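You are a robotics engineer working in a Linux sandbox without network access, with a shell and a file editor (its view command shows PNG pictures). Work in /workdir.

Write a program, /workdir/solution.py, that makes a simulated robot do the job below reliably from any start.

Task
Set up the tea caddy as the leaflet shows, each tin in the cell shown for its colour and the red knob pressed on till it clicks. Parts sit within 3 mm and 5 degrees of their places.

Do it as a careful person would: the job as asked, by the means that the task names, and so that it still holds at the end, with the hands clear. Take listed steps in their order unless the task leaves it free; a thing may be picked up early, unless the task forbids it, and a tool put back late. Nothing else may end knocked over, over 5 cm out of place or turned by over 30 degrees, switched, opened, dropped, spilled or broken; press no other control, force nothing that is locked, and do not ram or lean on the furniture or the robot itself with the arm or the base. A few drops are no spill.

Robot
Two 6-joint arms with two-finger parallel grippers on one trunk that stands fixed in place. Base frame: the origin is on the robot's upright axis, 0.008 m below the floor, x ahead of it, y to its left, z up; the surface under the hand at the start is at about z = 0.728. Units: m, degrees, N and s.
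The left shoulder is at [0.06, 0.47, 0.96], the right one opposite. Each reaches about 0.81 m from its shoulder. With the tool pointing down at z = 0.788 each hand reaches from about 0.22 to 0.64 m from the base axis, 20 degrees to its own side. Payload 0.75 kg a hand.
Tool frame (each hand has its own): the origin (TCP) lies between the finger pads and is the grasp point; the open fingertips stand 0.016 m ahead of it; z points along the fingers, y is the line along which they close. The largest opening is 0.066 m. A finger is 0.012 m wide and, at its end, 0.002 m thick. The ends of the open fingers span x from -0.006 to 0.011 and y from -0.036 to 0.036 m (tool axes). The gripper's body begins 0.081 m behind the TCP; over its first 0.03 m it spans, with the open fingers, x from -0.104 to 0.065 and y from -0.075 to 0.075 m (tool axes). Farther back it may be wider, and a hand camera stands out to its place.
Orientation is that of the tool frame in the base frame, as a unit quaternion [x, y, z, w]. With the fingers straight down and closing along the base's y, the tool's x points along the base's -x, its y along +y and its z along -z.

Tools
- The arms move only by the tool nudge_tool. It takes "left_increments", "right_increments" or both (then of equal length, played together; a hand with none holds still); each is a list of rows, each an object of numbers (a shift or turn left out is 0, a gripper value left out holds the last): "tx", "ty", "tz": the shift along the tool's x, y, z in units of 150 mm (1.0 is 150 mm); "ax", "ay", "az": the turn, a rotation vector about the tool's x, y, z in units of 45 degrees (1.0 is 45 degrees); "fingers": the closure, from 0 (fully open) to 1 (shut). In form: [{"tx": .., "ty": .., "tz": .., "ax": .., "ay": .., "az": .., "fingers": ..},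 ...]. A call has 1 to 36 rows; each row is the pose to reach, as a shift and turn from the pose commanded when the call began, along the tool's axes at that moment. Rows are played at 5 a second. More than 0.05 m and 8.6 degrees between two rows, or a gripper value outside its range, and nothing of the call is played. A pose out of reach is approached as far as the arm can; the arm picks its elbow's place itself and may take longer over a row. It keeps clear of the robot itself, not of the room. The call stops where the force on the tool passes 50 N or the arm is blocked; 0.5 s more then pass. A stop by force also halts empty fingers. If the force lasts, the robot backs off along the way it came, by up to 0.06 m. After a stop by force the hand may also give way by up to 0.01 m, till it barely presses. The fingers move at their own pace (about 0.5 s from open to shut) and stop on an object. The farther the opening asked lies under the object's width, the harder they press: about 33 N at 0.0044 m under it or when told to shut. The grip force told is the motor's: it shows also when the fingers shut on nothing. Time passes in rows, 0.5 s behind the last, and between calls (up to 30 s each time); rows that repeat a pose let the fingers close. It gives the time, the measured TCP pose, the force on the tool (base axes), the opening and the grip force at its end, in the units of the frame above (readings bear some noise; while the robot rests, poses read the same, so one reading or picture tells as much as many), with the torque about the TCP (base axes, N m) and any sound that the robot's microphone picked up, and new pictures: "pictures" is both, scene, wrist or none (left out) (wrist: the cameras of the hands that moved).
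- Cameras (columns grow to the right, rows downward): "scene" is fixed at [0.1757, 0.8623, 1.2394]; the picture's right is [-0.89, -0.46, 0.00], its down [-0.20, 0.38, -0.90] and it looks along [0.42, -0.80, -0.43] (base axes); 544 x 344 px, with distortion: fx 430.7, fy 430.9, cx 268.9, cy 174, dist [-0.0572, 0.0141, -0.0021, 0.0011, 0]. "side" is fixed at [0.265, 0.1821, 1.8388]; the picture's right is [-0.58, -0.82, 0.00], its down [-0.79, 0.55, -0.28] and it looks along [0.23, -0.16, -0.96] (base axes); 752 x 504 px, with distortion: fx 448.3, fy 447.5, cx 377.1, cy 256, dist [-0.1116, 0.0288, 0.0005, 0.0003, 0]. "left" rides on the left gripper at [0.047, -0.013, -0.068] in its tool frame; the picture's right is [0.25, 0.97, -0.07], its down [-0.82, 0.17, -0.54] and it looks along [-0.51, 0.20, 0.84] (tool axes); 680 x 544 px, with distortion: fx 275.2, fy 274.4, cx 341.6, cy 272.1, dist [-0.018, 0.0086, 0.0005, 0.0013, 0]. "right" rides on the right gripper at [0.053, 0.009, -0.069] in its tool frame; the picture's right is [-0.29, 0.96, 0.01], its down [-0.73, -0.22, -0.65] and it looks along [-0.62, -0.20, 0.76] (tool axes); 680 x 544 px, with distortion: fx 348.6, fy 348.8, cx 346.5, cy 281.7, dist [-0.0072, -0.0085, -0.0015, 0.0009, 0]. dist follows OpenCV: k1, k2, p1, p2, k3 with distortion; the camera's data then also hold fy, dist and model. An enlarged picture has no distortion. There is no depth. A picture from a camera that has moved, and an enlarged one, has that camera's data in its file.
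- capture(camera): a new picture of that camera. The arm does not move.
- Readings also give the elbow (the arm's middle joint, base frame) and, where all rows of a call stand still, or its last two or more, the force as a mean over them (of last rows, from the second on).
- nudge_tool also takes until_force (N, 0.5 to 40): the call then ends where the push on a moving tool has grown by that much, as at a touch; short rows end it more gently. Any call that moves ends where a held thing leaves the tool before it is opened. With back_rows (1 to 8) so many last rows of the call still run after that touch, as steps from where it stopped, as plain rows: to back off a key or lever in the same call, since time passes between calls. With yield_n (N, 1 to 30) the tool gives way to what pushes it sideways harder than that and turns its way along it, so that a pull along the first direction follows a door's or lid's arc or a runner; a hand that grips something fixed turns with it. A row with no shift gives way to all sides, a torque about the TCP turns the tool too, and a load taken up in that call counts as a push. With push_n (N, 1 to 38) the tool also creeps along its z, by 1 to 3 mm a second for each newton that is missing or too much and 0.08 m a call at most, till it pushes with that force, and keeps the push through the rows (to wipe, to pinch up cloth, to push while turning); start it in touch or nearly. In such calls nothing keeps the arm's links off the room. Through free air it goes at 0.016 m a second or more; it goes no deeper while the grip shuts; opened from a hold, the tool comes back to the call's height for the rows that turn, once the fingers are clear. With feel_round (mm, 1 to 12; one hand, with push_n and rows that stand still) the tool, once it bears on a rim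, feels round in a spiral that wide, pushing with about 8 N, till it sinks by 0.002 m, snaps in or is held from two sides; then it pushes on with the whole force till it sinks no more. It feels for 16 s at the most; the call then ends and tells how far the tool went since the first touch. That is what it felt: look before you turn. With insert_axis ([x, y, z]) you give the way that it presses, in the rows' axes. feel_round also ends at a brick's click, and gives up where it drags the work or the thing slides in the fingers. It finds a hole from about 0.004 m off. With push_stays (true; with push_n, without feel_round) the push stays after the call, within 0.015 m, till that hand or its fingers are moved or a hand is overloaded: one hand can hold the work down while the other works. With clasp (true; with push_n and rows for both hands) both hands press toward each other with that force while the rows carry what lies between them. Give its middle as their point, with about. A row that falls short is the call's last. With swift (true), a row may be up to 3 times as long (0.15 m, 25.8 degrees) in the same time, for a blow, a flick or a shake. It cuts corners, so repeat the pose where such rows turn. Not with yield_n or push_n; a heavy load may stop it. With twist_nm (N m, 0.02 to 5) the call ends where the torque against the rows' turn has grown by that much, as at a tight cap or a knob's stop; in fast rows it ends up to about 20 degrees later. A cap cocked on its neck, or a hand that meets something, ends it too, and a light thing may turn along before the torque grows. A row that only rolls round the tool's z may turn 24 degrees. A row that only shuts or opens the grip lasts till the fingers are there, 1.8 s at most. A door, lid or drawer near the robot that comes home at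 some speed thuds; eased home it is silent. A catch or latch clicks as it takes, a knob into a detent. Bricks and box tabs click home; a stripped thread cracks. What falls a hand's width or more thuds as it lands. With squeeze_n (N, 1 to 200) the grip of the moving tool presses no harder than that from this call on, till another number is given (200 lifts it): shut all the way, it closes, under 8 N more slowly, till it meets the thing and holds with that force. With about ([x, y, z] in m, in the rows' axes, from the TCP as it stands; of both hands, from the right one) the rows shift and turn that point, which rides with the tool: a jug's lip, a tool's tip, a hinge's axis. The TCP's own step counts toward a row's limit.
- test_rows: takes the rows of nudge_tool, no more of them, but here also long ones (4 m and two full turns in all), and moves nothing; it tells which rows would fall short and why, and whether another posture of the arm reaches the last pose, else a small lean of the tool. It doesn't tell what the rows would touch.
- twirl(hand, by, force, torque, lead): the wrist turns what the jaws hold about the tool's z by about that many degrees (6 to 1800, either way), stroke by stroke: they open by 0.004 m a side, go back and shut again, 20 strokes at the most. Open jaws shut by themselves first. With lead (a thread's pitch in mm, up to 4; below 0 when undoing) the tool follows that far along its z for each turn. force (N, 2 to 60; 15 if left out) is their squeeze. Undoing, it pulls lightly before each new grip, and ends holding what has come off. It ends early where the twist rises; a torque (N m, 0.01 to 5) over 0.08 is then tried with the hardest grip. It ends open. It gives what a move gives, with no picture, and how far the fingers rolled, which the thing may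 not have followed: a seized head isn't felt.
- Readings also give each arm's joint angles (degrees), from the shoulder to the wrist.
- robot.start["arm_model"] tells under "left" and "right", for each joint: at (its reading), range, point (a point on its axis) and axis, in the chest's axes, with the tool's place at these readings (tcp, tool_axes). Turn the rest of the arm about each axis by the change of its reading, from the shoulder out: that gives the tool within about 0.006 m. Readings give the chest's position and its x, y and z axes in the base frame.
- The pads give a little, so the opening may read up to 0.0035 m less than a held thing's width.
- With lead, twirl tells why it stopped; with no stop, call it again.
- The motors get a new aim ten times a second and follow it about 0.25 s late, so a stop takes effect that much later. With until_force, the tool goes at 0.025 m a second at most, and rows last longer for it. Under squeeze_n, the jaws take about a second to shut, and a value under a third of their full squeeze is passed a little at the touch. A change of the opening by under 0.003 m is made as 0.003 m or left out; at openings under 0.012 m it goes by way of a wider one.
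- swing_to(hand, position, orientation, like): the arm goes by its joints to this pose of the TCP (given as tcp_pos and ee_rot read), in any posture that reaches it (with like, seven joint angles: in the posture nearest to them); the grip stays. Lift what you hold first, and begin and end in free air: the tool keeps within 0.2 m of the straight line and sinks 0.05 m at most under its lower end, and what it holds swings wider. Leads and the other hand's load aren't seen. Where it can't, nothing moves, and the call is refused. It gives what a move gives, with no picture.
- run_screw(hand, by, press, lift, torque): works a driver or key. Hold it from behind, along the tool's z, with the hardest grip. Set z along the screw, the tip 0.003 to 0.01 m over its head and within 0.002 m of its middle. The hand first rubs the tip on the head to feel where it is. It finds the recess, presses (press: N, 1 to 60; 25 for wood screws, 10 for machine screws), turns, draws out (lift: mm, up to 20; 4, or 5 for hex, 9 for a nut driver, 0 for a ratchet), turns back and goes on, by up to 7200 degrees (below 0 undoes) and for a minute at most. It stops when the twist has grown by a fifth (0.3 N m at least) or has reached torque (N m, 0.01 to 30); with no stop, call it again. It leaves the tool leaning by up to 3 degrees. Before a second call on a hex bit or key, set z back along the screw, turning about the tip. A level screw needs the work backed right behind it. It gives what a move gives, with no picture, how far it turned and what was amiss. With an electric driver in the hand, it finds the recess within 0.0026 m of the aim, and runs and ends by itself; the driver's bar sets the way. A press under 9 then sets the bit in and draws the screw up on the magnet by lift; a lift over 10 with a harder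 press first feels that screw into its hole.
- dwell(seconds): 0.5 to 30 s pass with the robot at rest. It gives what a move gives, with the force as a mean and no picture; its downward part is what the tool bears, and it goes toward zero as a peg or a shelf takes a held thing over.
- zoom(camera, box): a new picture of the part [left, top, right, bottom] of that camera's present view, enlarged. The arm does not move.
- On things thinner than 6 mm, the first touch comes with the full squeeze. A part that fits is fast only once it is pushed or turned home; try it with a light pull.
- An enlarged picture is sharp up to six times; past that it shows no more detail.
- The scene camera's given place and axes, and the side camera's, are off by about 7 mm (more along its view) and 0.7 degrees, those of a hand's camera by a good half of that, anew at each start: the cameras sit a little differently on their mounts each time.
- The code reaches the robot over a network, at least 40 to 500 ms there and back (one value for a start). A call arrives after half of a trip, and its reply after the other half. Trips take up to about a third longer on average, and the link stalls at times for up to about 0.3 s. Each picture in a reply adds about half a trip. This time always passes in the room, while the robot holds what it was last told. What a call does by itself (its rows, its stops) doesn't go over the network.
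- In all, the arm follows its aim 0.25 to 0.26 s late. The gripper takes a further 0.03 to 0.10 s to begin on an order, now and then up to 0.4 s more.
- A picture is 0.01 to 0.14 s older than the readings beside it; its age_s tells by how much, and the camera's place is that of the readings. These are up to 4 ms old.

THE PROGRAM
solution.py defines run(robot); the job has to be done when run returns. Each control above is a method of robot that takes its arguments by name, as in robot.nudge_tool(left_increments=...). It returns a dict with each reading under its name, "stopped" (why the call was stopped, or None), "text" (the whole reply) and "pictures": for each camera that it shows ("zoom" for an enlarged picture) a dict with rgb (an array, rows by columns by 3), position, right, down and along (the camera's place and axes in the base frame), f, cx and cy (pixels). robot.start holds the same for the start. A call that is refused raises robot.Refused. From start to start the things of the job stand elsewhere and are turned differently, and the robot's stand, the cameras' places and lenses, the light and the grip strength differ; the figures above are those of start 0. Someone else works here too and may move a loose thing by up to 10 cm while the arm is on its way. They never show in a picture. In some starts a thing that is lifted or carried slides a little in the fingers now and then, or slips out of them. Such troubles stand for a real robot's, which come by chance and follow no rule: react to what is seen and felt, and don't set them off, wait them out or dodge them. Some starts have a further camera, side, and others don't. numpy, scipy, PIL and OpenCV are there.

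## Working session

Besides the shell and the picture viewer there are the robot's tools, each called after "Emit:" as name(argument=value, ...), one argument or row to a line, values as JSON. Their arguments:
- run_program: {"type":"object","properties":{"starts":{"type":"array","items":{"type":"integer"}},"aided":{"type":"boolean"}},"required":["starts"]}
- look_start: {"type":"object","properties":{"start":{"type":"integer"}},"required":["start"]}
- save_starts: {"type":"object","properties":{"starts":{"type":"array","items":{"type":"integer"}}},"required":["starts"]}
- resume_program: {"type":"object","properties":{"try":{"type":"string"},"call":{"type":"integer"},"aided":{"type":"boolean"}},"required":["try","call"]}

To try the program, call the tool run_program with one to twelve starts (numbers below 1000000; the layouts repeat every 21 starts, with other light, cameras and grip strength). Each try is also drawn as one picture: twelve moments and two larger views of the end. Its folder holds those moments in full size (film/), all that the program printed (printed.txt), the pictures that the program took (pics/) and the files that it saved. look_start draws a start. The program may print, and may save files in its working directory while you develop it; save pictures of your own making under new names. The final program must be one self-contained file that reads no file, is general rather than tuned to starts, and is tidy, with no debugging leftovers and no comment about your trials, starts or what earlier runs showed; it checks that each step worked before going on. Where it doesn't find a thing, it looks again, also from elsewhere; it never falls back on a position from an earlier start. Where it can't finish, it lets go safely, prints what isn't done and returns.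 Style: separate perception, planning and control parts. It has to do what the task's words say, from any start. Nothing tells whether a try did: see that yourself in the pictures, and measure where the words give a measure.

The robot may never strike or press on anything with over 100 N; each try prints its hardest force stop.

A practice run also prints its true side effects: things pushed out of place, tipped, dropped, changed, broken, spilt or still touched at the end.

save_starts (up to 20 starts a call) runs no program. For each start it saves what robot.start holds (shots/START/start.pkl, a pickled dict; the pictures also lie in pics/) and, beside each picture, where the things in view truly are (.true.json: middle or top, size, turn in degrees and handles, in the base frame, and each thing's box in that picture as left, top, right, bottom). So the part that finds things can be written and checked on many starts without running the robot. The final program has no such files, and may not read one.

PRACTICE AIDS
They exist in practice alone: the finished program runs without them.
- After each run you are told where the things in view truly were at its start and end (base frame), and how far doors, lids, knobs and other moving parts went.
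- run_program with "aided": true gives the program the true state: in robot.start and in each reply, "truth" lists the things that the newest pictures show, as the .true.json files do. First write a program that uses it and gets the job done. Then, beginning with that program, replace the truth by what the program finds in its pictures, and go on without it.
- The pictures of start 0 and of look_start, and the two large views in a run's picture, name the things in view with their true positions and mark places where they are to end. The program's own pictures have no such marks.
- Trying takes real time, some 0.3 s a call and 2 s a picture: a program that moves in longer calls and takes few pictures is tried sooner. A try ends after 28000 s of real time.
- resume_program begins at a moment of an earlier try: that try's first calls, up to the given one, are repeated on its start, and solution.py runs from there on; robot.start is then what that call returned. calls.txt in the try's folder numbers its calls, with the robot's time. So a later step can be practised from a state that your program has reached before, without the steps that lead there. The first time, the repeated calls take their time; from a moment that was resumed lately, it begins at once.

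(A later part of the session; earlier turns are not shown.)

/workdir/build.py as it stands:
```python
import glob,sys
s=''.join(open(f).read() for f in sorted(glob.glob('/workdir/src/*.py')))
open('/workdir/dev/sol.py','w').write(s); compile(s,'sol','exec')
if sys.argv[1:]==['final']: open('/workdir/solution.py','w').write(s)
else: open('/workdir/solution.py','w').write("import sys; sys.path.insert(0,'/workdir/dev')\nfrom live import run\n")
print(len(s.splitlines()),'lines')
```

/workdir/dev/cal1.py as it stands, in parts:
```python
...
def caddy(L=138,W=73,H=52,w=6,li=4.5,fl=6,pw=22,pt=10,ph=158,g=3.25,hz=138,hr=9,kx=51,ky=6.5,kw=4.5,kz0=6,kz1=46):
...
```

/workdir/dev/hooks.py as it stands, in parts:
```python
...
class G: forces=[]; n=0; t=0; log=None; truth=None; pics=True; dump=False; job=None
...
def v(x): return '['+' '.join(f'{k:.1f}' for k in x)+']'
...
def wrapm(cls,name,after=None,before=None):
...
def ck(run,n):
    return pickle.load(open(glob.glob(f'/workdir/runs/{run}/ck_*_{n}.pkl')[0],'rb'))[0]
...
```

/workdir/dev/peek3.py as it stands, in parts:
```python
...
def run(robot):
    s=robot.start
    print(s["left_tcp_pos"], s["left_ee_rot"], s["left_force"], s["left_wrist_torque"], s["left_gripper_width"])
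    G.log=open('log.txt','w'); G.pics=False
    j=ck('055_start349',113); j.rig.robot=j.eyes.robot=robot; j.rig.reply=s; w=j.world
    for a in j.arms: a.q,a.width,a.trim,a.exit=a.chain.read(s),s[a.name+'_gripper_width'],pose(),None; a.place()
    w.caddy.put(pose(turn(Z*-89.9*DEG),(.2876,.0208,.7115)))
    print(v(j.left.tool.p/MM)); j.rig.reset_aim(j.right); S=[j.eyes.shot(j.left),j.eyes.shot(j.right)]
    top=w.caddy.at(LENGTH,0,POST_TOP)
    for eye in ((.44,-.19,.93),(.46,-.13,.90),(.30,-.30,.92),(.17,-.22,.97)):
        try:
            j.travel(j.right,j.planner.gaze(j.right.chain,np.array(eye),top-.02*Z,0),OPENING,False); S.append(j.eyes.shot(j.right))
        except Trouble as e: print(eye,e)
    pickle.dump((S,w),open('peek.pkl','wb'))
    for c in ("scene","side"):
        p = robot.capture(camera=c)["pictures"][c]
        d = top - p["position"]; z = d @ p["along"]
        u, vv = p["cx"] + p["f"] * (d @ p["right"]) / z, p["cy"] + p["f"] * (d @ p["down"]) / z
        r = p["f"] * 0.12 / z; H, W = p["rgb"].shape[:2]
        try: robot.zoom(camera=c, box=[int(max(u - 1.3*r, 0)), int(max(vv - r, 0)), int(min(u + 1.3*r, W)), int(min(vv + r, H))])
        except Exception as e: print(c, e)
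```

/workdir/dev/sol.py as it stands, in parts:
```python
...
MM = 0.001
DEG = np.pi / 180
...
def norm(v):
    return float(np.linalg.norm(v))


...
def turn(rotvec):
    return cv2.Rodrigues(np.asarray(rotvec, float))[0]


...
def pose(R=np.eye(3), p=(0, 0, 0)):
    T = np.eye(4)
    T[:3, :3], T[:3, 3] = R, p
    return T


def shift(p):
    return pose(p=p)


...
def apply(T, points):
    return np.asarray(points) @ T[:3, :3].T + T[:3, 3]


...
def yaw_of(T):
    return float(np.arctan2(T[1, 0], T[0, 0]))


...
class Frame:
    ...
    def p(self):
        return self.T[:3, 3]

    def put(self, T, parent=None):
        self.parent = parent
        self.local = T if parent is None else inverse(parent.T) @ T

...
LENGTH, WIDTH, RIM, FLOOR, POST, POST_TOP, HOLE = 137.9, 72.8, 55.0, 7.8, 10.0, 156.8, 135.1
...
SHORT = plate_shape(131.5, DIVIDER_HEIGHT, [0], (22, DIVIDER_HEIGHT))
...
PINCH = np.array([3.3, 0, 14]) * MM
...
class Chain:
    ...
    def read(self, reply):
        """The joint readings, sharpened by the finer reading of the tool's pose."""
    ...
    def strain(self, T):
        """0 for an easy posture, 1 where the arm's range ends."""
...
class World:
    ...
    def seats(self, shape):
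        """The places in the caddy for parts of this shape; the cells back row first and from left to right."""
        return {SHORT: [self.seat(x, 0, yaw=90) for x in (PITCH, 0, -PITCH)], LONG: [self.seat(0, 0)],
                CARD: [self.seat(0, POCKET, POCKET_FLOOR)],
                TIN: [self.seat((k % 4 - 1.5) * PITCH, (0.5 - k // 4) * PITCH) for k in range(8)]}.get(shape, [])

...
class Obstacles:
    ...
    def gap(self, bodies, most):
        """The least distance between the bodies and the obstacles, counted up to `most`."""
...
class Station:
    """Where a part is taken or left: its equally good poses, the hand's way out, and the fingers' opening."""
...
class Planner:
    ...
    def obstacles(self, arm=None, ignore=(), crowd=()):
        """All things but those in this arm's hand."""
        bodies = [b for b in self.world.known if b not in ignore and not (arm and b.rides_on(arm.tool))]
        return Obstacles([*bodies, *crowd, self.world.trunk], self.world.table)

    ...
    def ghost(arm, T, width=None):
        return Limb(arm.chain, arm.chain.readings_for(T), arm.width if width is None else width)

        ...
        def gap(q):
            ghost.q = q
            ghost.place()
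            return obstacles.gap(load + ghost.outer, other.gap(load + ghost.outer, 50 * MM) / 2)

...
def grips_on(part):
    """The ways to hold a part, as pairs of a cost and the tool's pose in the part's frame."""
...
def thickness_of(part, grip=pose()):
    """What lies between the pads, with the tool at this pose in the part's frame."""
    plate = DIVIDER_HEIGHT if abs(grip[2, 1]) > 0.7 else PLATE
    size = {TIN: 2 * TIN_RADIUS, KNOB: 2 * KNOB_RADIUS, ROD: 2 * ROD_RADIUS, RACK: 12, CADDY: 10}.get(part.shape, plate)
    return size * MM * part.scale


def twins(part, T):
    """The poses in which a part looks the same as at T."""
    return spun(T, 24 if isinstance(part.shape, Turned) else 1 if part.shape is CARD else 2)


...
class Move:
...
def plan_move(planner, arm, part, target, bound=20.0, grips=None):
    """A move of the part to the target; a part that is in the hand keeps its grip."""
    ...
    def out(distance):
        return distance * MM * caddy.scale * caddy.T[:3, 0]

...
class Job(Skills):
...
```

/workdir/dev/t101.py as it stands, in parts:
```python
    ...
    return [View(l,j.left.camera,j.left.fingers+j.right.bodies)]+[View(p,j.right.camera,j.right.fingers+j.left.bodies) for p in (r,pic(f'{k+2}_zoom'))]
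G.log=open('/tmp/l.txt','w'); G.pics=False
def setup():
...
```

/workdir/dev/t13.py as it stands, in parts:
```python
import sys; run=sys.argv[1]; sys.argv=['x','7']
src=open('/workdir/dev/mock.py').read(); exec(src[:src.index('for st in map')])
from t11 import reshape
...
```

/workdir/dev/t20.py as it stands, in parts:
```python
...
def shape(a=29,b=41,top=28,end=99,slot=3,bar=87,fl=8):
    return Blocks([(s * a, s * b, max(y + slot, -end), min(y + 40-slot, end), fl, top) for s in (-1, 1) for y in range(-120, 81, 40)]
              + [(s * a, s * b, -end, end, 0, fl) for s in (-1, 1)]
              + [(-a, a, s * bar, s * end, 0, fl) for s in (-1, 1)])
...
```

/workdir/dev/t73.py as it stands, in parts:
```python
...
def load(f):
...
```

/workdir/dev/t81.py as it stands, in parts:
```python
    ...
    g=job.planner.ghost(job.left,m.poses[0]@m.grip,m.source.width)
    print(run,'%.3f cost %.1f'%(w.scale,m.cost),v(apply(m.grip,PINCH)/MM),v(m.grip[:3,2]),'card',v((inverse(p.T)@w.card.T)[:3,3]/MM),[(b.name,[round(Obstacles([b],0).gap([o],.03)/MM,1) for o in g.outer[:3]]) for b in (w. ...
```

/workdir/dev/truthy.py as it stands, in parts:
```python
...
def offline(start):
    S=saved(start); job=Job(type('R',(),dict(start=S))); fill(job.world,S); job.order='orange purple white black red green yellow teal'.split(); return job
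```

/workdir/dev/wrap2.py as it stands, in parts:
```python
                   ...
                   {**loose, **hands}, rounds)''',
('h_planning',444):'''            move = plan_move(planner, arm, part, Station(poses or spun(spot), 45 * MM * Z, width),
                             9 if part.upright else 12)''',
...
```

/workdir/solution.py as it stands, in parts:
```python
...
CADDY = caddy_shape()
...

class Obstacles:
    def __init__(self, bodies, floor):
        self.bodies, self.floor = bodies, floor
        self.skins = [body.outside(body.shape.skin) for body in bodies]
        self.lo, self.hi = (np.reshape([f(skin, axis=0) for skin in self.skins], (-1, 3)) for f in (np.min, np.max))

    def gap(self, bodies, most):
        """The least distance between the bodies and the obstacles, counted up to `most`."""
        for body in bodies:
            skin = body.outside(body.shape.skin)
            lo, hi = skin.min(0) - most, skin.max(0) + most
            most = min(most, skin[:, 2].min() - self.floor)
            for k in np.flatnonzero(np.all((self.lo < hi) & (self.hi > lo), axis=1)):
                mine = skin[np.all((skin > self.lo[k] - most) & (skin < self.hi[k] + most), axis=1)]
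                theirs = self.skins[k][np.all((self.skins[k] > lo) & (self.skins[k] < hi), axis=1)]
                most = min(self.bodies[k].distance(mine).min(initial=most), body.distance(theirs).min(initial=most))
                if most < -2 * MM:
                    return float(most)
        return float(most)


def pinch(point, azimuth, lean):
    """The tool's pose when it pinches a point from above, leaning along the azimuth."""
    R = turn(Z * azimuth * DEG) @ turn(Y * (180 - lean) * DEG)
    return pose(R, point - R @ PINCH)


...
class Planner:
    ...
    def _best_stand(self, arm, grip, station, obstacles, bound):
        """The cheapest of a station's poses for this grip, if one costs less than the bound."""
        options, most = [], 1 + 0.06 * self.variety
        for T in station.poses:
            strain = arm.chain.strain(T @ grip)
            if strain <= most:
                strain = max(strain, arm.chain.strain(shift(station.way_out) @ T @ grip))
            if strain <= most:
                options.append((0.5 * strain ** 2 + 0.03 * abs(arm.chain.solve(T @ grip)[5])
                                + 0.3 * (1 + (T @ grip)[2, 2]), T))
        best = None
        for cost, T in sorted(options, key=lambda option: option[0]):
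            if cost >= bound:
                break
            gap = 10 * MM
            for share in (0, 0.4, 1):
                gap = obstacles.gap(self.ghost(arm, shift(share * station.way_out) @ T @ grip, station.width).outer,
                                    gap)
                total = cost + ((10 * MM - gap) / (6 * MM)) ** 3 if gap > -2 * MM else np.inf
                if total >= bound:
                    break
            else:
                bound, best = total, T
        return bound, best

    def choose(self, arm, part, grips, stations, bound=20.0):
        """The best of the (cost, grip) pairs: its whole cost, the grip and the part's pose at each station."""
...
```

```bash
cd /workdir/dev && cat > t103.py <<'E'
from hooks import *
G.log=open('/tmp/l.txt','w'); G.pics=False
j2=ck('055_start349',113); print('caddy in 055',v(j2.world.caddy.p/MM),yaw_of(j2.world.caddy.T)/DEG,j2.world.scale)
j=ck('055_start349',43); w=j.world; caddy=w.caddy
plate=sorted(w.shorts,key=lambda p:norm(p.p-j.left.chain.shoulder))[0]; seat=w.seats(SHORT)[0]
for T in (j2.world.caddy.T,pose(turn(Z*-89.9*DEG),(.2876,.0208,.7115))):
    caddy.put(T)
    tg=Station(twins(plate,caddy.T@seat),(RIM*caddy.scale+12)*MM*Z,thickness_of(plate)+8*MM)
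    R=[]
    for c,g in grips_on(plate):
        m=plan_move(j.planner,j.left,plate,tg,20,[(c,g)])
        if m:
            T=m.poses[-1]@g; ob=j.planner.obstacles(None,(plate,)); gh=j.planner.ghost(j.left,T,tg.width)
            R.append((m.cost,'base %.1f'%c,v(T[:3,3]/MM),'z',v(T[:3,2]*10),'x',v(T[:3,0]*10),'gaps',[round(ob.gap(j.planner.ghost(j.left,shift(s*tg.way_out)@T,tg.width).outer,.01)/MM,1) for s in (0,.2,.4,1)],'trunk %.1f'%(Obstacles([w.trunk],0).gap(gh.outer,.02)/MM),'strain %.2f'%j.left.chain.strain(shift(tg.way_out)@T)))
    for r in sorted(R)[:12]: print('%.2f'%r[0],*r[1:])
    print()
E
python3 t103.py
```

```text
caddy in 055 [287.3 19.8 711.6] -89.76345318862911 1.0022344663238354
7.36 base 1.1 [242.1 -45.6 762.6] z [1.4 0.0 -9.9] x [9.9 0.0 1.4] gaps [-0.9, 3.9, 3.9, 10.0] trunk -0.9 strain 0.00
7.36 base 1.1 [242.1 -45.6 762.6] z [1.4 0.0 -9.9] x [9.9 0.0 1.4] gaps [-0.9, 3.9, 3.9, 10.0] trunk -0.9 strain 0.00
8.53 base 0.5 [265.0 -45.5 763.3] z [0.0 0.0 -10.0] x [10.0 0.0 0.0] gaps [-1.9, -1.9, -1.9, 10.0] trunk 15.8 strain 0.00
8.53 base 0.5 [265.0 -45.5 763.3] z [0.0 0.0 -10.0] x [10.0 0.0 0.0] gaps [-1.9, -1.9, -1.9, 10.0] trunk 15.8 strain 0.00
8.56 base 0.6 [307.6 -45.4 763.8] z [1.4 0.0 -9.9] x [-9.9 -0.0 -1.4] gaps [-1.9, -1.9, -1.9, 10.0] trunk 20.0 strain 0.00
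8.56 base 0.6 [307.6 -45.4 763.8] z [1.4 0.0 -9.9] x [-9.9 -0.0 -1.4] gaps [-1.9, -1.9, -1.9, 10.0] trunk 20.0 strain 0.00
8.66 base 0.6 [263.1 -45.6 762.7] z [1.4 0.0 -9.9] x [9.9 0.0 1.4] gaps [-1.9, -1.9, -1.9, 10.0] trunk -0.9 strain 0.00
8.66 base 0.6 [263.1 -45.6 762.7] z [1.4 0.0 -9.9] x [9.9 0.0 1.4] gaps [-1.9, -1.9, -1.9, 10.0] trunk -0.9 strain 0.00
8.71 base 0.7 [271.6 -45.5 763.3] z [0.0 0.0 -10.0] x [-10.0 -0.0 -0.0] gaps [-1.9, -1.9, -1.9, 10.0] trunk 20.0 strain 0.00
8.71 base 0.7 [271.6 -45.5 763.3] z [0.0 0.0 -10.0] x [-10.0 -0.0 -0.0] gaps [-1.9, -1.9, -1.9, 10.0] trunk 20.0 strain 0.00
8.77 base 0.8 [301.1 -45.4 762.8] z [1.4 0.0 -9.9] x [9.9 0.0 1.4] gaps [-1.9, -1.9, -1.9, 10.0] trunk 4.9 strain 0.00
8.77 base 0.8 [301.1 -45.4 762.8] z [1.4 0.0 -9.9] x [9.9 0.0 1.4] gaps [-1.9, -1.9, -1.9, 10.0] trunk 4.9 strain 0.00

6.15 base 1.1 [242.5 -44.4 762.8] z [1.4 0.0 -9.9] x [9.9 0.0 1.4] gaps [-0.2, 4.0, 4.0, 10.0] trunk -0.2 strain 0.00
6.15 base 1.1 [242.5 -44.4 762.8] z [1.4 0.0 -9.9] x [9.9 0.0 1.4] gaps [-0.2, 4.0, 4.0, 10.0] trunk -0.2 strain 0.00
8.53 base 0.5 [265.4 -44.4 763.4] z [-0.0 -0.0 -10.0] x [10.0 0.0 -0.0] gaps [-1.9, -1.9, -1.9, 10.0] trunk 16.4 strain 0.00
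8.53 base 0.5 [265.4 -44.4 763.4] z [-0.0 -0.0 -10.0] x [10.0 0.0 -0.0] gaps [-1.9, -1.9, -1.9, 10.0] trunk 16.4 strain 0.00
8.56 base 0.6 [308.0 -44.3 763.7] z [1.4 0.0 -9.9] x [-9.9 -0.0 -1.4] gaps [-1.9, -1.9, -1.9, 10.0] trunk 20.0 strain 0.00
8.56 base 0.6 [308.0 -44.3 763.7] z [1.4 0.0 -9.9] x [-9.9 -0.0 -1.4] gaps [-1.9, -1.9, -1.9, 10.0] trunk 20.0 strain 0.00
8.66 base 0.6 [263.5 -44.4 762.8] z [1.4 0.0 -9.9] x [9.9 0.0 1.4] gaps [-1.9, -1.9, -1.9, 10.0] trunk -0.2 strain 0.00
8.66 base 0.6 [263.5 -44.4 762.8] z [1.4 0.0 -9.9] x [9.9 0.0 1.4] gaps [-1.9, -1.9, -1.9, 10.0] trunk -0.2 strain 0.00
8.71 base 0.7 [272.0 -44.4 763.4] z [0.0 0.0 -10.0] x [-10.0 -0.0 -0.0] gaps [-1.9, -1.9, -1.9, 10.0] trunk 20.0 strain 0.00
8.71 base 0.7 [272.0 -44.4 763.4] z [0.0 0.0 -10.0] x [-10.0 -0.0 -0.0] gaps [-1.9, -1.9, -1.9, 10.0] trunk 20.0 strain 0.00
8.76 base 0.8 [301.5 -44.3 762.8] z [1.4 0.0 -9.9] x [9.9 0.0 1.4] gaps [-1.9, -1.9, -1.9, 10.0] trunk 5.8 strain 0.00
8.76 base 0.8 [301.5 -44.3 762.8] z [1.4 0.0 -9.9] x [9.9 0.0 1.4] gaps [-1.9, -1.9, -1.9, 10.0] trunk 5.8 strain 0.00
```

```bash
cd /workdir && cat dev/mockall.sh; cat dev/mock.py; cat src/c_parts.py; sed -n 72,104p src/d_kinematics.py; sed -n 1,75p src/b_shapes.py; ls shots
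```

```text
cd /workdir/dev; python3 mock.py 0 1 2 3 4 5 6 7 8 9 > /tmp/m1.txt 2>&1 & python3 mock.py 10 11 12 13 14 15 16 17 18 19 > /tmp/m2.txt 2>&1; wait; cat /tmp/m1.txt /tmp/m2.txt | sed -E 's/([a-z ]{4,6} [0-9]+ \[[^]]*\]; )*([a-z ]{4,6} [0-9]+) \[[^]]*\];/\2/'
import os,sys,time
os.makedirs('/tmp/mock'+sys.argv[1],exist_ok=True); os.chdir('/tmp/mock'+sys.argv[1])
import live; from hooks import *
Eyes.views=lambda *a,**k:[]; Eyes.track=lambda *a,**k:[]; Eyes.gone=Eyes.prefer=Eyes.lies_otherwise=lambda *a,**k:[]; G.pics=False; sol.ATTEMPTS=1
class Mock:
    class Refused(Exception): pass
    def __init__(s,st):
        s.job=offline(st); s.job.surveyed=True; s.start=s.job.rig.reply; s.t=0
        s.cmd={a.name:a.chain.forward(a.aim) for a in s.job.arms}; s.w={a.name:.066 for a in s.job.arms}; s.q={a.name:a.q for a in s.job.arms}
    def reply(s):
        r=dict(stopped=None,text='',time=s.t)
        for a in s.job.arms:
            n=a.name; aim=a.chain.solve(s.cmd[n]); aim=aim+DROOP*a.chain.levers(aim); q=s.q[n]=np.clip(s.q[n],aim-FRICTION,aim+FRICTION); T=a.chain.forward(q)
            j=np.zeros(7); j[MOVING_JOINTS]=q*a.chain.signs/DEG
            r.update({n+'_joint angles':j,n+'_tcp_pos':T[:3,3],n+'_ee_rot':Rotation.from_matrix(T[:3,:3]).as_quat(),n+'_gripper_width':s.w[n],n+'_force':[0,0,0],n+'_wrist_torque':[0,0,0]})
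        return r
    def dwell(s,seconds): return s.reply()
    def swing_to(s,hand,position,orientation,like): s.cmd[hand]=pose(Rotation.from_quat(orientation).as_matrix(),position); return s.reply()
    def nudge_tool(s,**k):
        for a in s.job.arms:
            rows=k.get(a.name+'_increments')
            if rows:
                Ts=[pose()]+[twist(np.array([r.get(c,0) for c in'tx ty tz ax ay az'.split()])*np.repeat([.15,45*DEG],3)) for r in rows]
                for A,B in zip(Ts,Ts[1:]): d=difference(A,B); assert norm(d[:3])<.05 and norm(d[3:])<8.6*DEG,d
                s.cmd[a.name]=s.cmd[a.name]@Ts[-1]; n=len(rows)
                if 'fingers' in rows[-1]:
                    p=apply(a.tool.T,PINCH)[None]; near=[b for b in s.job.world.things if b.distance(p)[0]<.002]
                    s.w[a.name]=max([(1-rows[-1]['fingers'])*.066]+[(.01 if abs(a.tool.T[:3,1]@b.T[:3,0])>.5 else .044*b.scale) if b.shape is CADDY else thickness_of(b) for b in near[:1]])
        s.t+=n*.2+.8; return s.reply()
def sq(job,goals):
    ax=job.world.rod.T[:3,2]; job.rig.clicks=1
    for a,g in goals.items():
        q=a.line(g)[-1]; L=Limb(a.chain,a.pressing_aim(-22*a.chain.side*ax,q=q),a.width); print(a.name[0],'%.0f'%(Obstacles([job.world.trunk],0).gap(L.outer,.09)/MM),'lean %.0f'%(np.arccos(abs(g[:3,2]@ax))/DEG),end=' ')
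Job.squeeze_handle=sq
for st in map(int,sys.argv[1:]):
    t=time.time(); m=Mock(st); print('##',st,end=' '); live.run(m); print(f'sim {m.t:.0f}s calls {G.n} cpu {time.time()-t:.0f}s',flush=True)


# The caddy's x runs to the robot's right and its y to the back. Plates stand on their x axis.
LENGTH, WIDTH, RIM, FLOOR, POST, POST_TOP, HOLE = 137.9, 72.8, 55.0, 7.8, 10.0, 156.8, 135.1
PITCH, POCKET, POCKET_FLOOR = 65.0, 76.0, 30.0
PLATE, DIVIDER_HEIGHT, CARD_HEIGHT, SLOT_PITCH, SLOT_FLOOR = 5.0, 44.0, 115.0, 40.0, 8.0
TIN_RADIUS, TIN_HEIGHT = 23.8, 85.0
ROD_LENGTH, ROD_RADIUS, ROD_HEAD, ROD_STUB, ROD_AXIS = 329.0, 8.0, 20.0, 12.0, 25.0
KNOB_RADIUS, KNOB_HEIGHT = 14.0, 21.8


def caddy_shape(wall=5.9, liner=10.2, groove=3.25):
    boxes = [(-LENGTH, LENGTH, -WIDTH, WIDTH, 0, FLOOR), (-58, 58, 79.2, 84.7, POCKET_FLOOR, RIM),
             (-58, 58, WIDTH, 84.7, POCKET_FLOOR - 5, POCKET_FLOOR)]
    ribs = [-LENGTH + wall - groove, -PITCH, 0, PITCH, LENGTH - wall + groove]
    for s in (-1, 1):
        boxes += [(-LENGTH, LENGTH, s * (WIDTH - wall), s * WIDTH, FLOOR, RIM),
                  (s * (LENGTH - wall), s * LENGTH, wall - WIDTH, WIDTH - wall, FLOOR, RIM),
                  (s * LENGTH, s * (LENGTH + POST), -21.9, 21.9, 0, POST_TOP),
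                  (s * 51, s * 58, WIDTH, 79.2, POCKET_FLOOR, RIM)]
        boxes += [(a + groove, b - groove, s * (WIDTH - liner), s * (WIDTH - wall), FLOOR, RIM)
                  for a, b in zip(ribs, ribs[1:])]
        boxes += [(s * (LENGTH - liner), s * (LENGTH - wall), t * groove, t * (WIDTH - liner), FLOOR, RIM)
                  for t in (-1, 1)]
    shape = Blocks(boxes)
    for x in (-LENGTH - POST, -LENGTH, LENGTH, LENGTH + POST):
        shape.add_hole((x, 0, HOLE), 8.6)
    return shape


def plate_shape(length, height, notches=(), notch_z=(0, 0)):
    t, ends = PLATE / 2, [-length / 2 - 3, *notches, length / 2 + 3]
    whole = (notch_z[1], height) if notch_z[0] == 0 else (0, notch_z[0])
    teeth = [(a + 3, b - 3, -t, t, *notch_z) for a, b in zip(ends, ends[1:]) if notches]
    return Blocks([(-length / 2, length / 2, -t, t, *whole)] + teeth)


CADDY = caddy_shape()
SHORT = plate_shape(131.5, DIVIDER_HEIGHT, [0], (22, DIVIDER_HEIGHT))
LONG = plate_shape(261.5, DIVIDER_HEIGHT, [-PITCH, 0, PITCH], (0, 22))
CARD = plate_shape(100, CARD_HEIGHT)
RACK = Blocks([(s * 29, s * 41, max(y + 3, -100), min(y + 37, 100), SLOT_FLOOR, 28)
               for s in (-1, 1) for y in range(-120, 81, 40)]
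              + [(s * 29, s * 41, -100, 100, 0, SLOT_FLOOR) for s in (-1, 1)]
              + [(-29, 29, s * 88.5, s * 100, 0, SLOT_FLOOR) for s in (-1, 1)])
REST = Blocks([(s * 85, s * 97, -18, 18, 0, 16) for s in (-1, 1)] + [(-85, 85, -6, 6, 0, 5)]
              + [(s * 85, s * 97, t * 9, t * 18, 16, 24) for s in (-1, 1) for t in (-1, 1)])
TIN = Turned([[(TIN_RADIUS, 2.5), (TIN_RADIUS, TIN_HEIGHT - 1.5), (TIN_RADIUS - 1.5, TIN_HEIGHT)]])
TIN.add_band(TIN_RADIUS + 0.2, 65.7, 67.5)
ROD = Turned([[(10, 0), (14, 4), (14, ROD_HEAD)],
              [(ROD_RADIUS, ROD_HEAD), (ROD_RADIUS, ROD_LENGTH - ROD_STUB - 3), (6, ROD_LENGTH - ROD_STUB)],
              [(5.5, ROD_LENGTH - ROD_STUB), (5.5, ROD_LENGTH - 1.5), (4.2, ROD_LENGTH)]])
KNOB = Turned([[(KNOB_RADIUS, 0), (KNOB_RADIUS, KNOB_HEIGHT - 4), (10, KNOB_HEIGHT)]], spacing=2.0)

# The gripper in tool axes; a finger's y counts outward from its pad.
PINCH = np.array([3.3, 0, 14]) * MM
FINGER_END = np.array([(-1.8, 0.2, 16.2), (8.4, 0.2, 16.2), (8.4, 1.9, 16.2), (-1.8, 1.9, 16.2),
                       (-14, 3.3, -24), (20.7, 3.3, -24), (17, 18.4, -24), (-10.4, 18.4, -24)])
FINGER_ROOT = np.array([(-22, 5, -44), (27, 5, -44), (24, 26, -44), (-18, 26, -44),
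                        (-20, 5, -75), (25, 5, -75), (23, 26, -75), (-16, 26, -75)])
FINGERS = [Shape([FINGER_END * (1, s, 1), np.vstack([FINGER_END[4:], FINGER_ROOT]) * (1, s, 1)],
                 lines=[(0, 1), (1, 2), (2, 3), (3, 0), (0, 4), (1, 5), (2, 6), (3, 7)]) for s in (-1, 1)]
LINKS = [Blocks([(-32, 32, -45, 45, 0, 330)], 50), Blocks([(-25, 25, -45, 45, 0, 315)], 50)]
OPENING = 66 * MM
TRUNK = Blocks([(-100, 175, -600, 600, 700, 845), (-100, 60, -70, 70, 835, 1600)]
               + [(-40, 150, s * 380, s * 560, 835, 1000) for s in (-1, 1)], 500)


def palm_shape(lens):
    x, y, z = lens / MM
    return Blocks([(-24, 30, -75, 75, -99, -75), (-28, 28, -30, 30, -215, -99), (-108, -28, -23, 23, -140, -98),
                   (30, x + 20, y - 15, y + 15, z - 22, z + 6)], 500)
    def readings_for(self, T):
        """The joint readings at which the tool truly stands at T."""
        q = self.solve(T)
        return q - self.error(q - self.offsets)

    def strain(self, T):
        """0 for an easy posture, 1 where the arm's range ends."""
        reach = norm(self.wrist(T))
        if reach > REACH:
            return 1 + (reach - REACH) / 0.03
        q = self.solve(T) - self.offsets
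        room = np.minimum(q - self.limits[:, 0], self.limits[:, 1] - q).min()
        return max(0, 1 + (reach - REACH) / 0.03, 1 - (room - 3 * DEG) / (12 * DEG), 1 + (0.2 - reach) / 0.04)


class Limb:
    """The bodies of an arm at one moment. trim is what a picture has added to the tool's pose."""

    def __init__(self, chain, q, width):
        self.chain, self.q, self.width, self.trim = chain, q, width, pose()
        self.tool = Body("hand", chain.palm, "grey", pose())
        self.camera = Frame(chain.mount, self.tool)
        self.fingers = [Body("finger", shape, "grey", pose(), parent=self.tool) for shape in FINGERS]
        self.links = [Body("arm", shape, "grey", pose()) for shape in LINKS]
        self.bodies = [self.tool, *self.fingers, *self.links]
        self.outer = [self.tool, *self.fingers, self.links[1]]
        self.place()

    def place(self):
        self.links[0].local, self.links[1].local, tool = self.chain.frames(self.q + self.chain.error(self.q))
        self.tool.local, self.camera.local = tool @ self.trim, self.chain.mount
        for finger, side in zip(self.fingers, (-1, 1)):
            finger.local = shift(side * self.width / 2 * Y)


# =============================================================================
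# Shapes of the parts (mm, at nominal size; the common scale is measured)
# =============================================================================

# Colours as log(R/G), log(G/B).
CHROMA = {
    "table": (-0.10, 0.02), "grey": (0.0, 0.0), "oak": (0.40, 0.62), "birch": (0.16, 0.32), "blue": (0.0, -1.30),
    "red": (1.25, 0.15), "orange": (0.72, 0.95), "yellow": (0.17, 1.45), "green": (-0.75, 0.80),
    "teal": (-1.05, -0.05), "purple": (0.62, -1.0), "white": (0.02, 0.03), "black": (0.0, -0.05),
}
DARK_COLOURS = ("grey", "black")
TIN_COLOURS = ("red", "orange", "yellow", "green", "teal", "purple", "white", "black")


def hull_planes(points):
    return np.unique(np.round(ConvexHull(points).equations, 7), axis=0)


def corners(lo, hi):
    return np.array(list(itertools.product(*zip(lo, hi))), float)


def skin_points(vertices, spacing=12 * MM):
    """Points along the edges and face diagonals of a convex solid, with its corners."""
    pairs = {tuple(sorted(pair)) for face in ConvexHull(vertices).simplices for pair in itertools.combinations(face, 2)}
    points = np.vstack([np.linspace(vertices[a], vertices[b], int(2 * norm(vertices[a] - vertices[b]) / spacing) + 2)
                        for a, b in pairs])
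    points = points[np.argsort(-np.linalg.norm((points - vertices.mean(0)) / np.ptp(vertices, axis=0), axis=1))]
    return np.vstack([vertices, points[np.unique(points // spacing, axis=0, return_index=True)[1]]])


class Shape:
    """Convex solids for occlusion and clearance, and edge samples for fitting.

    An edge sample is a point, the edge's direction there and a direction out of the material.
    """

    def __init__(self, solids, lines=()):
        self.solids = [np.asarray(s, float) * MM for s in solids]
        planes = [hull_planes(s) for s in self.solids]
        most = max(map(len, planes))
        self.planes = np.array([np.resize(p, (most, 4)) for p in planes], np.float32).transpose(1, 0, 2)
        self.vertices = np.vstack(self.solids)
        self.centre = (self.vertices.min(0) + self.vertices.max(0)) / 2
        self.radius = np.linalg.norm(self.vertices - self.centre, axis=1).max()
        self.skin = np.vstack([skin_points(s) for s in self.solids])
        cloud = np.random.default_rng(0).uniform(self.vertices.min(0), self.vertices.max(0), (300, 3))
        self.core = cloud[self.distance(cloud) < 0]
        first, samples = self.solids[0], []
        for a, b in lines:
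            faces = planes[0][np.abs(planes[0] @ np.r_[(first[a] + first[b]) / 2, 1]) < 1e-6]
            samples += [(p, unit(first[b] - first[a]), unit(faces[:, :3].sum(0)))
                        for p in np.linspace(first[a], first[b], int(norm(first[b] - first[a]) / MM) + 2)[1:-1]]
        self.edges, self.paint = np.reshape(samples, (-1, 3, 3)), np.zeros((0, 3, 3))

    def edge_samples(self, eye):
        return self.edges

    def distance(self, points):
        """A lower bound of each point's distance from the shape; below 0 inside."""
        return (self.planes[..., :3] @ points.T.astype(np.float32) + self.planes[..., 3:]).max(0).min(0)

    def hit(self, eye, rays):
        """How far along each ray the shape is first met (inf if never)."""
        slope = self.planes[..., :3] @ rays.T.astype(np.float32)
        slope[slope == 0] = 1e-12
        t = -(self.planes[..., :3] @ eye.astype(np.float32) + self.planes[..., 3])[..., None] / slope
        enter = np.where(slope < 0, t, 0).max(0)
        leave = np.where(slope > 0, t, np.inf).min(0)
        return np.where(enter < leave, enter, np.inf).min(0)


class Blocks(Shape):
0
1
10
1000
11
12
123456
13
14
15
16
17
18
19
2
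2001
21
213
22
26
3
30002
38
4
400003
42
43
47
5
500004
59
6
63
64
654321
7
77777
8
84
9
999
```

Emit:
save_starts(
  starts=[20],
)

```text
shots/20: start.pkl, pics/000_scene.true.json, pics/000_right.true.json, pics/000_left.true.json, pics/000_side.true.json
```

```bash
cd /workdir/dev && cat truthy.py | head -60; cat > t104.py <<'E'
import sys
src=open('/workdir/dev/mock.py').read()
head,tail=src.split("for st in map(int")
exec(head)
def report(job,move):
    pl=job.planner; w=job.world; out=[]
    sts=[move.source,move.target] if len(move.poses)>1 else [move.target]
    for st,T in zip(sts,[move.poses[0],move.poses[-1]]):
        ob=Obstacles([b for b in w.known if b is not move.part and b not in st.ignore],0)
        gh=[pl.ghost(move.arm,shift(s*st.way_out)@T@move.grip,st.width) for s in (0,.15,.3,.5,.75,1)]
        palm=min(ob.gap([g.tool,g.links[1]],.02) for g in gh)/MM; fing=min(ob.gap(g.fingers,.02) for g in gh)/MM
        trunk=min(Obstacles([w.trunk],0).gap(g.outer,.02) for g in gh)/MM
        out.append((palm,fing,trunk))
    first=move.part.shape is SHORT and sum(p.parent is w.caddy for p in w.shorts)==0
    if min(min(o) for o in out)<2.5 or first:
        T=move.poses[-1]@move.grip
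        print('\n   ',move.part.name,'cost %.1f'%move.cost,'palm/fing/trunk',*[v(o) for o in out],*(['s %.3f'%w.scale,'caddy',v(w.caddy.p[:2]/MM),'off %.0f'%((apply(T,PINCH)-w.caddy.p)[0]/MM),'zx %.2f xx %.0f'%(T[0,2],T[0,0])] if first else []),end='')
wrapm(Skills,'pick',None,lambda job,move:report(job,move))
Job.squeeze_handle=lambda job,g:setattr(job.rig,'clicks',1)
exec("for st in map(int"+tail)
E
echo {} > plan.json; python3 t104.py 0 1 2 3 4 5 6 7 8 9 > /tmp/m1.txt 2>&1 & python3 t104.py 10 11 12 13 14 15 16 18 19 > /tmp/m2.txt 2>&1; wait; cat /tmp/m1.txt /tmp/m2.txt | sed 's/sim .*//'
```

```text
import sol; from sol import *
NAMES=dict(assam='red',rooibos='orange',chamomile='yellow',green='green',mint='teal',berry='purple',jasmine='white',chai='black')
def truth(r,n): return [t for t in r['truth'] if t['name']==n]
def tscale(S): return truth(S,'caddy handle')[0]['size'][2]/.329
def tcaddy(S):
    t=truth(S,'tea caddy')[0]; return pose(turn(Z*t['yaw']*DEG),[*t['centre'][:2],t['foot_top_z'][0]])@shift([0,-.005,0])
def fill(w,S):
    s=w.caddy.scale=tscale(S); w.caddy.put(tcaddy(S)); w.measure(); shorts=list(w.shorts)
    for t in S['truth']:
        n=t['name']; T=pose(turn(Z*t['yaw']*DEG),[*t['centre'][:2],t['foot_top_z'][0]])
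        if 'tin' in n: w.tins[NAMES[n.split()[0]]].put(T)
        if 'knob' in n: w.knob.put(T)
        if 'short' in n: shorts.pop().put(T)
        if 'long' in n: w.long.put(T); w.rack.put(T@shift([0,-.04*s,-.008*s]))
        if 'card' in n: w.card.put(T)
        if n=='caddy handle':
            a=(t['yaw']+90)%180+(0 if t['tilt']==90 else 7.5)
            w.rod.put(pose(turn(Z*a*DEG)@turn(Y*t['tilt']*DEG),t['centre'])@shift([0,0,-ROD_LENGTH/2*MM*s]))
            w.rest.put(pose(turn(Z*a*DEG),[*t['centre'][:2],w.table]))
    for b in w.plates: b.put(b.T,w.rack)
    for b in w.things: b.lost=False
    return w
def saved(start):
    import pickle,json,glob
    S=pickle.load(open(f'/workdir/shots/{start}/start.pkl','rb')); tr={}
    for f in glob.glob(f'/workdir/shots/{start}/**/*.true.json',recursive=True):
        J=json.load(open(f))
        for t in (J if isinstance(J,list) else J['things']): tr[t['name']+str(t['centre'])]=t
    S['truth']=list(tr.values()); return S
def offline(start):
    S=saved(start); job=Job(type('R',(),dict(start=S))); fill(job.world,S); job.order='orange purple white black red green yellow teal'.split(); return job
## 0 
    short divider cost 2.1 palm/fing/trunk [20.0 7.9 20.0] [4.7 14.4 20.0] s 1.061 caddy [275.2 40.6] off 30 zx -0.28 xx -1DONE 367 
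## 1 
    short divider cost 2.3 palm/fing/trunk [20.0 7.9 20.0] [4.7 14.4 20.0] s 1.061 caddy [285.2 40.7] off 30 zx -0.28 xx -1DONE 408 
## 2 
    short divider cost 2.5 palm/fing/trunk [20.0 7.5 20.0] [3.6 7.8 12.0] s 1.015 caddy [295.7 19.6] off -40 zx 0.14 xx 1DONE 391 
## 3 
    short divider cost 3.9 palm/fing/trunk [20.0 6.9 20.0] [5.0 3.9 1.8] s 0.933 caddy [294.1 19.6] off -40 zx 0.14 xx 1DONE 394 
## 4 
    short divider cost 2.9 palm/fing/trunk [20.0 8.2 20.0] [3.0 9.7 20.0] s 1.046 caddy [293.9 20.4] off -40 zx 0.14 xx 1DONE 396 
## 5 
    short divider cost 2.4 palm/fing/trunk [20.0 7.1 20.0] [3.7 6.8 14.2] s 1.000 caddy [285.2 20.8] off -40 zx 0.14 xx 1DONE 401 
## 6 
    short divider cost 2.3 palm/fing/trunk [20.0 6.2 20.0] [4.4 4.3 16.2] s 0.960 caddy [284.6 20.4] off -40 zx 0.14 xx 1DONE 413 
## 7 
    short divider cost 2.0 palm/fing/trunk [20.0 4.7 20.0] [8.0 8.8 20.0] s 0.927 caddy [274.7 41.0] off 30 zx -0.28 xx -1
    long divider cost 3.2 palm/fing/trunk [6.1 2.0 20.0] [20.0 8.8 20.0]DONE 399 
## 8 
    short divider cost 3.1 palm/fing/trunk [20.0 7.6 20.0] [2.9 8.1 3.3] s 1.021 caddy [295.7 19.9] off -40 zx 0.14 xx -1DONE 404 
## 9 
    short divider cost 3.0 palm/fing/trunk [20.0 8.3 20.0] [3.0 9.9 4.7] s 1.049 caddy [274.9 -0.2] off -40 zx 0.14 xx 1DONE 392 
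## 10 
    short divider cost 2.2 palm/fing/trunk [20.0 6.5 20.0] [4.3 5.1 9.0] s 0.973 caddy [264.9 19.5] off -40 zx 0.14 xx 1DONE 387 
## 11 
    short divider cost 3.0 palm/fing/trunk [20.0 8.4 20.0] [2.5 10.2 10.1] s 1.055 caddy [275.0 20.3] off -40 zx 0.14 xx 1DONE 401 
## 12 
    short divider cost 2.3 palm/fing/trunk [20.0 9.4 20.0] [2.8 20.0 20.0] s 1.067 caddy [274.9 19.8] off -19 zx -0.00 xx 1DONE 389 
## 13 
    short divider cost 6.8 palm/fing/trunk [20.0 7.2 20.0] [3.7 7.0 -0.6] s 1.003 caddy [285.2 19.6] off -40 zx 0.14 xx 1DONE 403 
## 14 
    short divider cost 2.1 palm/fing/trunk [20.0 7.5 20.0] [4.4 4.1 16.0] s 0.957 caddy [285.0 20.0] off -40 zx 0.14 xx 1DONE 389 
## 15 
    short divider cost 3.0 palm/fing/trunk [13.3 8.4 20.0] [2.7 10.0 4.9] s 1.052 caddy [285.2 0.3] off -40 zx 0.14 xx 1DONE 386 
## 16 
    short divider cost 3.7 palm/fing/trunk [20.0 6.5 20.0] [4.8 3.9 2.1] s 0.939 caddy [295.0 20.0] off -40 zx 0.14 xx 1DONE 392 
## 18 
    short divider cost 3.7 palm/fing/trunk [20.0 7.2 20.0] [3.8 6.4 1.9] s 0.994 caddy [285.2 0.5] off -40 zx 0.14 xx 1DONE 398 
## 19 
    short divider cost 2.2 palm/fing/trunk [20.0 8.8 20.0] [5.0 3.9 6.8] s 0.933 caddy [274.9 19.8] off -40 zx 0.14 xx 1
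    long divider cost 2.8 palm/fing/trunk [5.7 2.5 20.0] [20.0 8.8 20.0]DONE 388 
```

```bash
cd /workdir && PYTHONPATH=. python3 - <<'E'
from dev.ed import *
sub('h_planning','''                gap = obstacles.gap(self.ghost(arm, shift(share * station.way_out) @ T @ grip, station.width).outer,
                                    gap)
                total = cost + ((10 * MM - gap) / (6 * MM)) ** 3 if gap > -2 * MM else np.inf
                if total >= bound:
                    break
''','''                hand = self.ghost(arm, shift(share * station.way_out) @ T @ grip, station.width)
                gap = obstacles.gap(hand.outer, gap)
                total = cost + ((10 * MM - gap) / (6 * MM)) ** 3 if gap > -2 * MM else np.inf
                if total >= bound or gap < POST_ROOM and obstacles.scraped_by(hand.tool):
                    break
''')
sub('h_planning','''class Obstacles:
''','''POST_ROOM = 1.5 * MM


class Obstacles:
''')
sub('h_planning','''                    return float(most)
        return float(most)
''','''                    return float(most)
        return float(most)

    def scraped_by(self, palm):
        """Whether the gripper's body would rub on a post, and so wedge the caddy between itself and its load."""
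        return Obstacles([b for b in self.bodies if b.shape is CADDY], 0).gap([palm], 2 * POST_ROOM) < POST_ROOM
''')
E
python3 build.py; cp bak/solution_054.py solution.py; cd dev; cat > t105.py <<'E'
from hooks import *
G.log=open('/tmp/l.txt','w'); G.pics=False
def grips(part,places,leans):
    top=part.shape.vertices[:,2].max()*part.scale
    return [(cost+(lean/30)**2+0.2*(x*np.cos(az*DEG)<0),pinch(np.array([x*MM,0,top-depth*MM]),az,lean)) for aside,depth,cost in places for x in sorted({-aside,aside}) for az in (0,180) for lean in leans]
OLD=[(19,14,.5),(30,14,.75),(40,14,1)]; L8=list(range(-56,57,8))
V={'old':(OLD,L8),'new':(OLD+[(44,11,1.3)],L8+[-4,4])}
for st in map(int,sys.argv[1:]):
  j=offline(st); w=j.world; caddy=w.caddy; plate=w.shorts[0]; seat=w.seats(SHORT)[0]; print('start',st,'scale %.3f table %.0f'%(w.scale,w.table/MM))
  w.table=.711
  for name,(pl,ls) in V.items():
    g=grips(plate,pl,ls)
    for y in (0,.02,.04):
        row=[]
        for yaw in (-98,-90,-82):
          for x in (.265,.275,.285,.295,.305,.315):
            caddy.put(pose(turn(Z*yaw*DEG),(x,y,w.table)))
            tg=Station([caddy.T@seat],(RIM*caddy.scale+12)*MM*Z,thickness_of(plate)+8*MM,ignore=[b for b in w.things if b is not caddy])
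            m=j.planner.choose(j.left,plate,g,[tg]); row.append('%4.1f'%m[0] if m else '  - ')
          row.append('|')
        print(name,'y %2.0f'%(y/MM),*row)
E
python3 t105.py 13 3 > /tmp/m1.txt & python3 t105.py 8 4 > /tmp/m2.txt; wait; cat /tmp/m1.txt /tmp/m2.txt
```

```text
3154 lines
start 13 scale 1.003 table 711
old y  0   -   6.7  6.7  6.7  6.7  1.8 |  6.7  6.7  6.7  6.7  1.8  1.6 |  6.7  6.7  6.7  1.8  1.7  1.7 |
old y 20  2.7  3.3  6.7  6.7  6.7  1.8 |  2.3  2.7  3.4  6.7  1.7  1.6 |  1.8  2.2  2.7  1.8  1.6  1.6 |
old y 40  1.7  1.8  2.2  2.6  2.7  1.8 |  1.6  1.7  1.8  2.2  1.7  1.6 |  1.5  1.5  1.6  1.8  1.6  1.6 |
new y  0   -   4.2  3.5  3.5  3.5  1.8 |  3.5  3.5  3.5  3.5  1.8  1.6 |  3.5  3.5  3.5  1.8  1.7  1.7 |
new y 20  2.3  3.3  3.5  3.5  3.5  1.8 |  2.2  2.5  3.4  3.5  1.7  1.6 |  1.8  2.2  2.5  1.8  1.6  1.6 |
new y 40  1.7  1.8  2.1  2.2  2.5  1.8 |  1.6  1.7  1.8  2.1  1.7  1.6 |  1.5  1.5  1.6  1.8  1.6  1.6 |
start 3 scale 0.933 table 717
old y  0   -    -    -    -    -   2.1 |   -    -    -    -   1.8  1.3 |  2.8   -    -   2.0  1.4  1.4 |
old y 20  2.4  2.6  2.8   -    -   2.1 |  1.7  2.5  2.6   -   1.8  1.3 |  1.4  1.5  2.5  2.0  1.3  1.3 |
old y 40  1.3  1.4  1.6  1.9  2.5  2.1 |  1.2  1.3  1.4  1.6  1.8  1.3 |  1.2  1.2  1.3  1.4  1.3  1.3 |
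new y  0   -   3.0  3.0  3.0  3.0  2.1 |  3.0  3.0  3.0  3.0  1.8  1.3 |  2.8  3.0  3.0  2.0  1.4  1.4 |
new y 20  2.4  2.5  2.8  3.0  3.0  2.1 |  1.7  2.4  2.6  3.0  1.8  1.3 |  1.4  1.5  2.4  2.0  1.3  1.3 |
new y 40  1.3  1.4  1.6  1.9  2.5  2.1 |  1.2  1.3  1.4  1.6  1.8  1.3 |  1.2  1.2  1.3  1.4  1.3  1.3 |
start 8 scale 1.021 table 712
old y  0   -   5.5  5.3  5.3  5.3  1.5 |  5.3  5.3  5.3  3.3  1.6  1.6 |  5.3  5.4  3.0  1.6  1.7  1.7 |
old y 20  2.8  3.5  5.3  5.3  5.3  1.6 |  2.7  2.8  5.3  3.3  1.6  1.6 |  1.8  2.3  2.9  1.6  1.6  1.6 |
old y 40  1.7  1.8  2.2  2.7  3.4  1.6 |  1.6  1.7  1.8  2.3  1.6  1.6 |  1.5  1.6  1.6  1.6  1.6  1.6 |
new y  0   -   5.5  2.8  2.8  2.8  1.5 |  2.8  2.8  2.8  2.8  1.6  1.6 |  2.8  2.8  2.8  1.6  1.7  1.7 |
new y 20  2.3  3.5  2.8  2.8  2.8  1.6 |  2.0  2.3  2.8  2.8  1.6  1.6 |  1.8  2.0  2.3  1.6  1.6  1.6 |
new y 40  1.7  1.8  1.9  2.0  2.3  1.6 |  1.6  1.7  1.8  1.9  1.6  1.6 |  1.5  1.6  1.6  1.6  1.6  1.6 |
start 4 scale 1.046 table 730
old y  0   -   5.2  3.9  3.9  3.9  1.8 |  3.9  3.9  3.9  3.9  1.8  1.8 |  3.9  3.9  3.9  1.9  1.9  1.8 |
old y 20  3.4  4.6  3.9  3.9  3.9  1.8 |  3.3  3.8  3.9  3.9  1.8  1.8 |  2.1  3.2  3.9  1.8  1.8  1.7 |
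old y 40  2.0  2.1  2.5  3.3  3.8  1.8 |  1.8  2.0  2.1  2.6  1.8  1.8 |  1.7  1.8  1.9  1.8  1.8  1.7 |
new y  0   -   5.2  2.2  2.2  2.2  1.8 |  2.2  2.2  2.2  2.2  1.8  1.8 |  2.2  2.2  2.2  1.9  1.9  1.8 |
new y 20  2.4  4.6  2.2  2.2  2.2  1.8 |  2.1  2.2  2.2  2.2  1.8  1.8 |  1.9  2.1  2.2  1.8  1.8  1.7 |
new y 40  1.8  1.9  2.0  2.1  2.2  1.8 |  1.7  1.8  1.9  2.0  1.8  1.8 |  1.7  1.7  1.8  1.8  1.8  1.7 |
```

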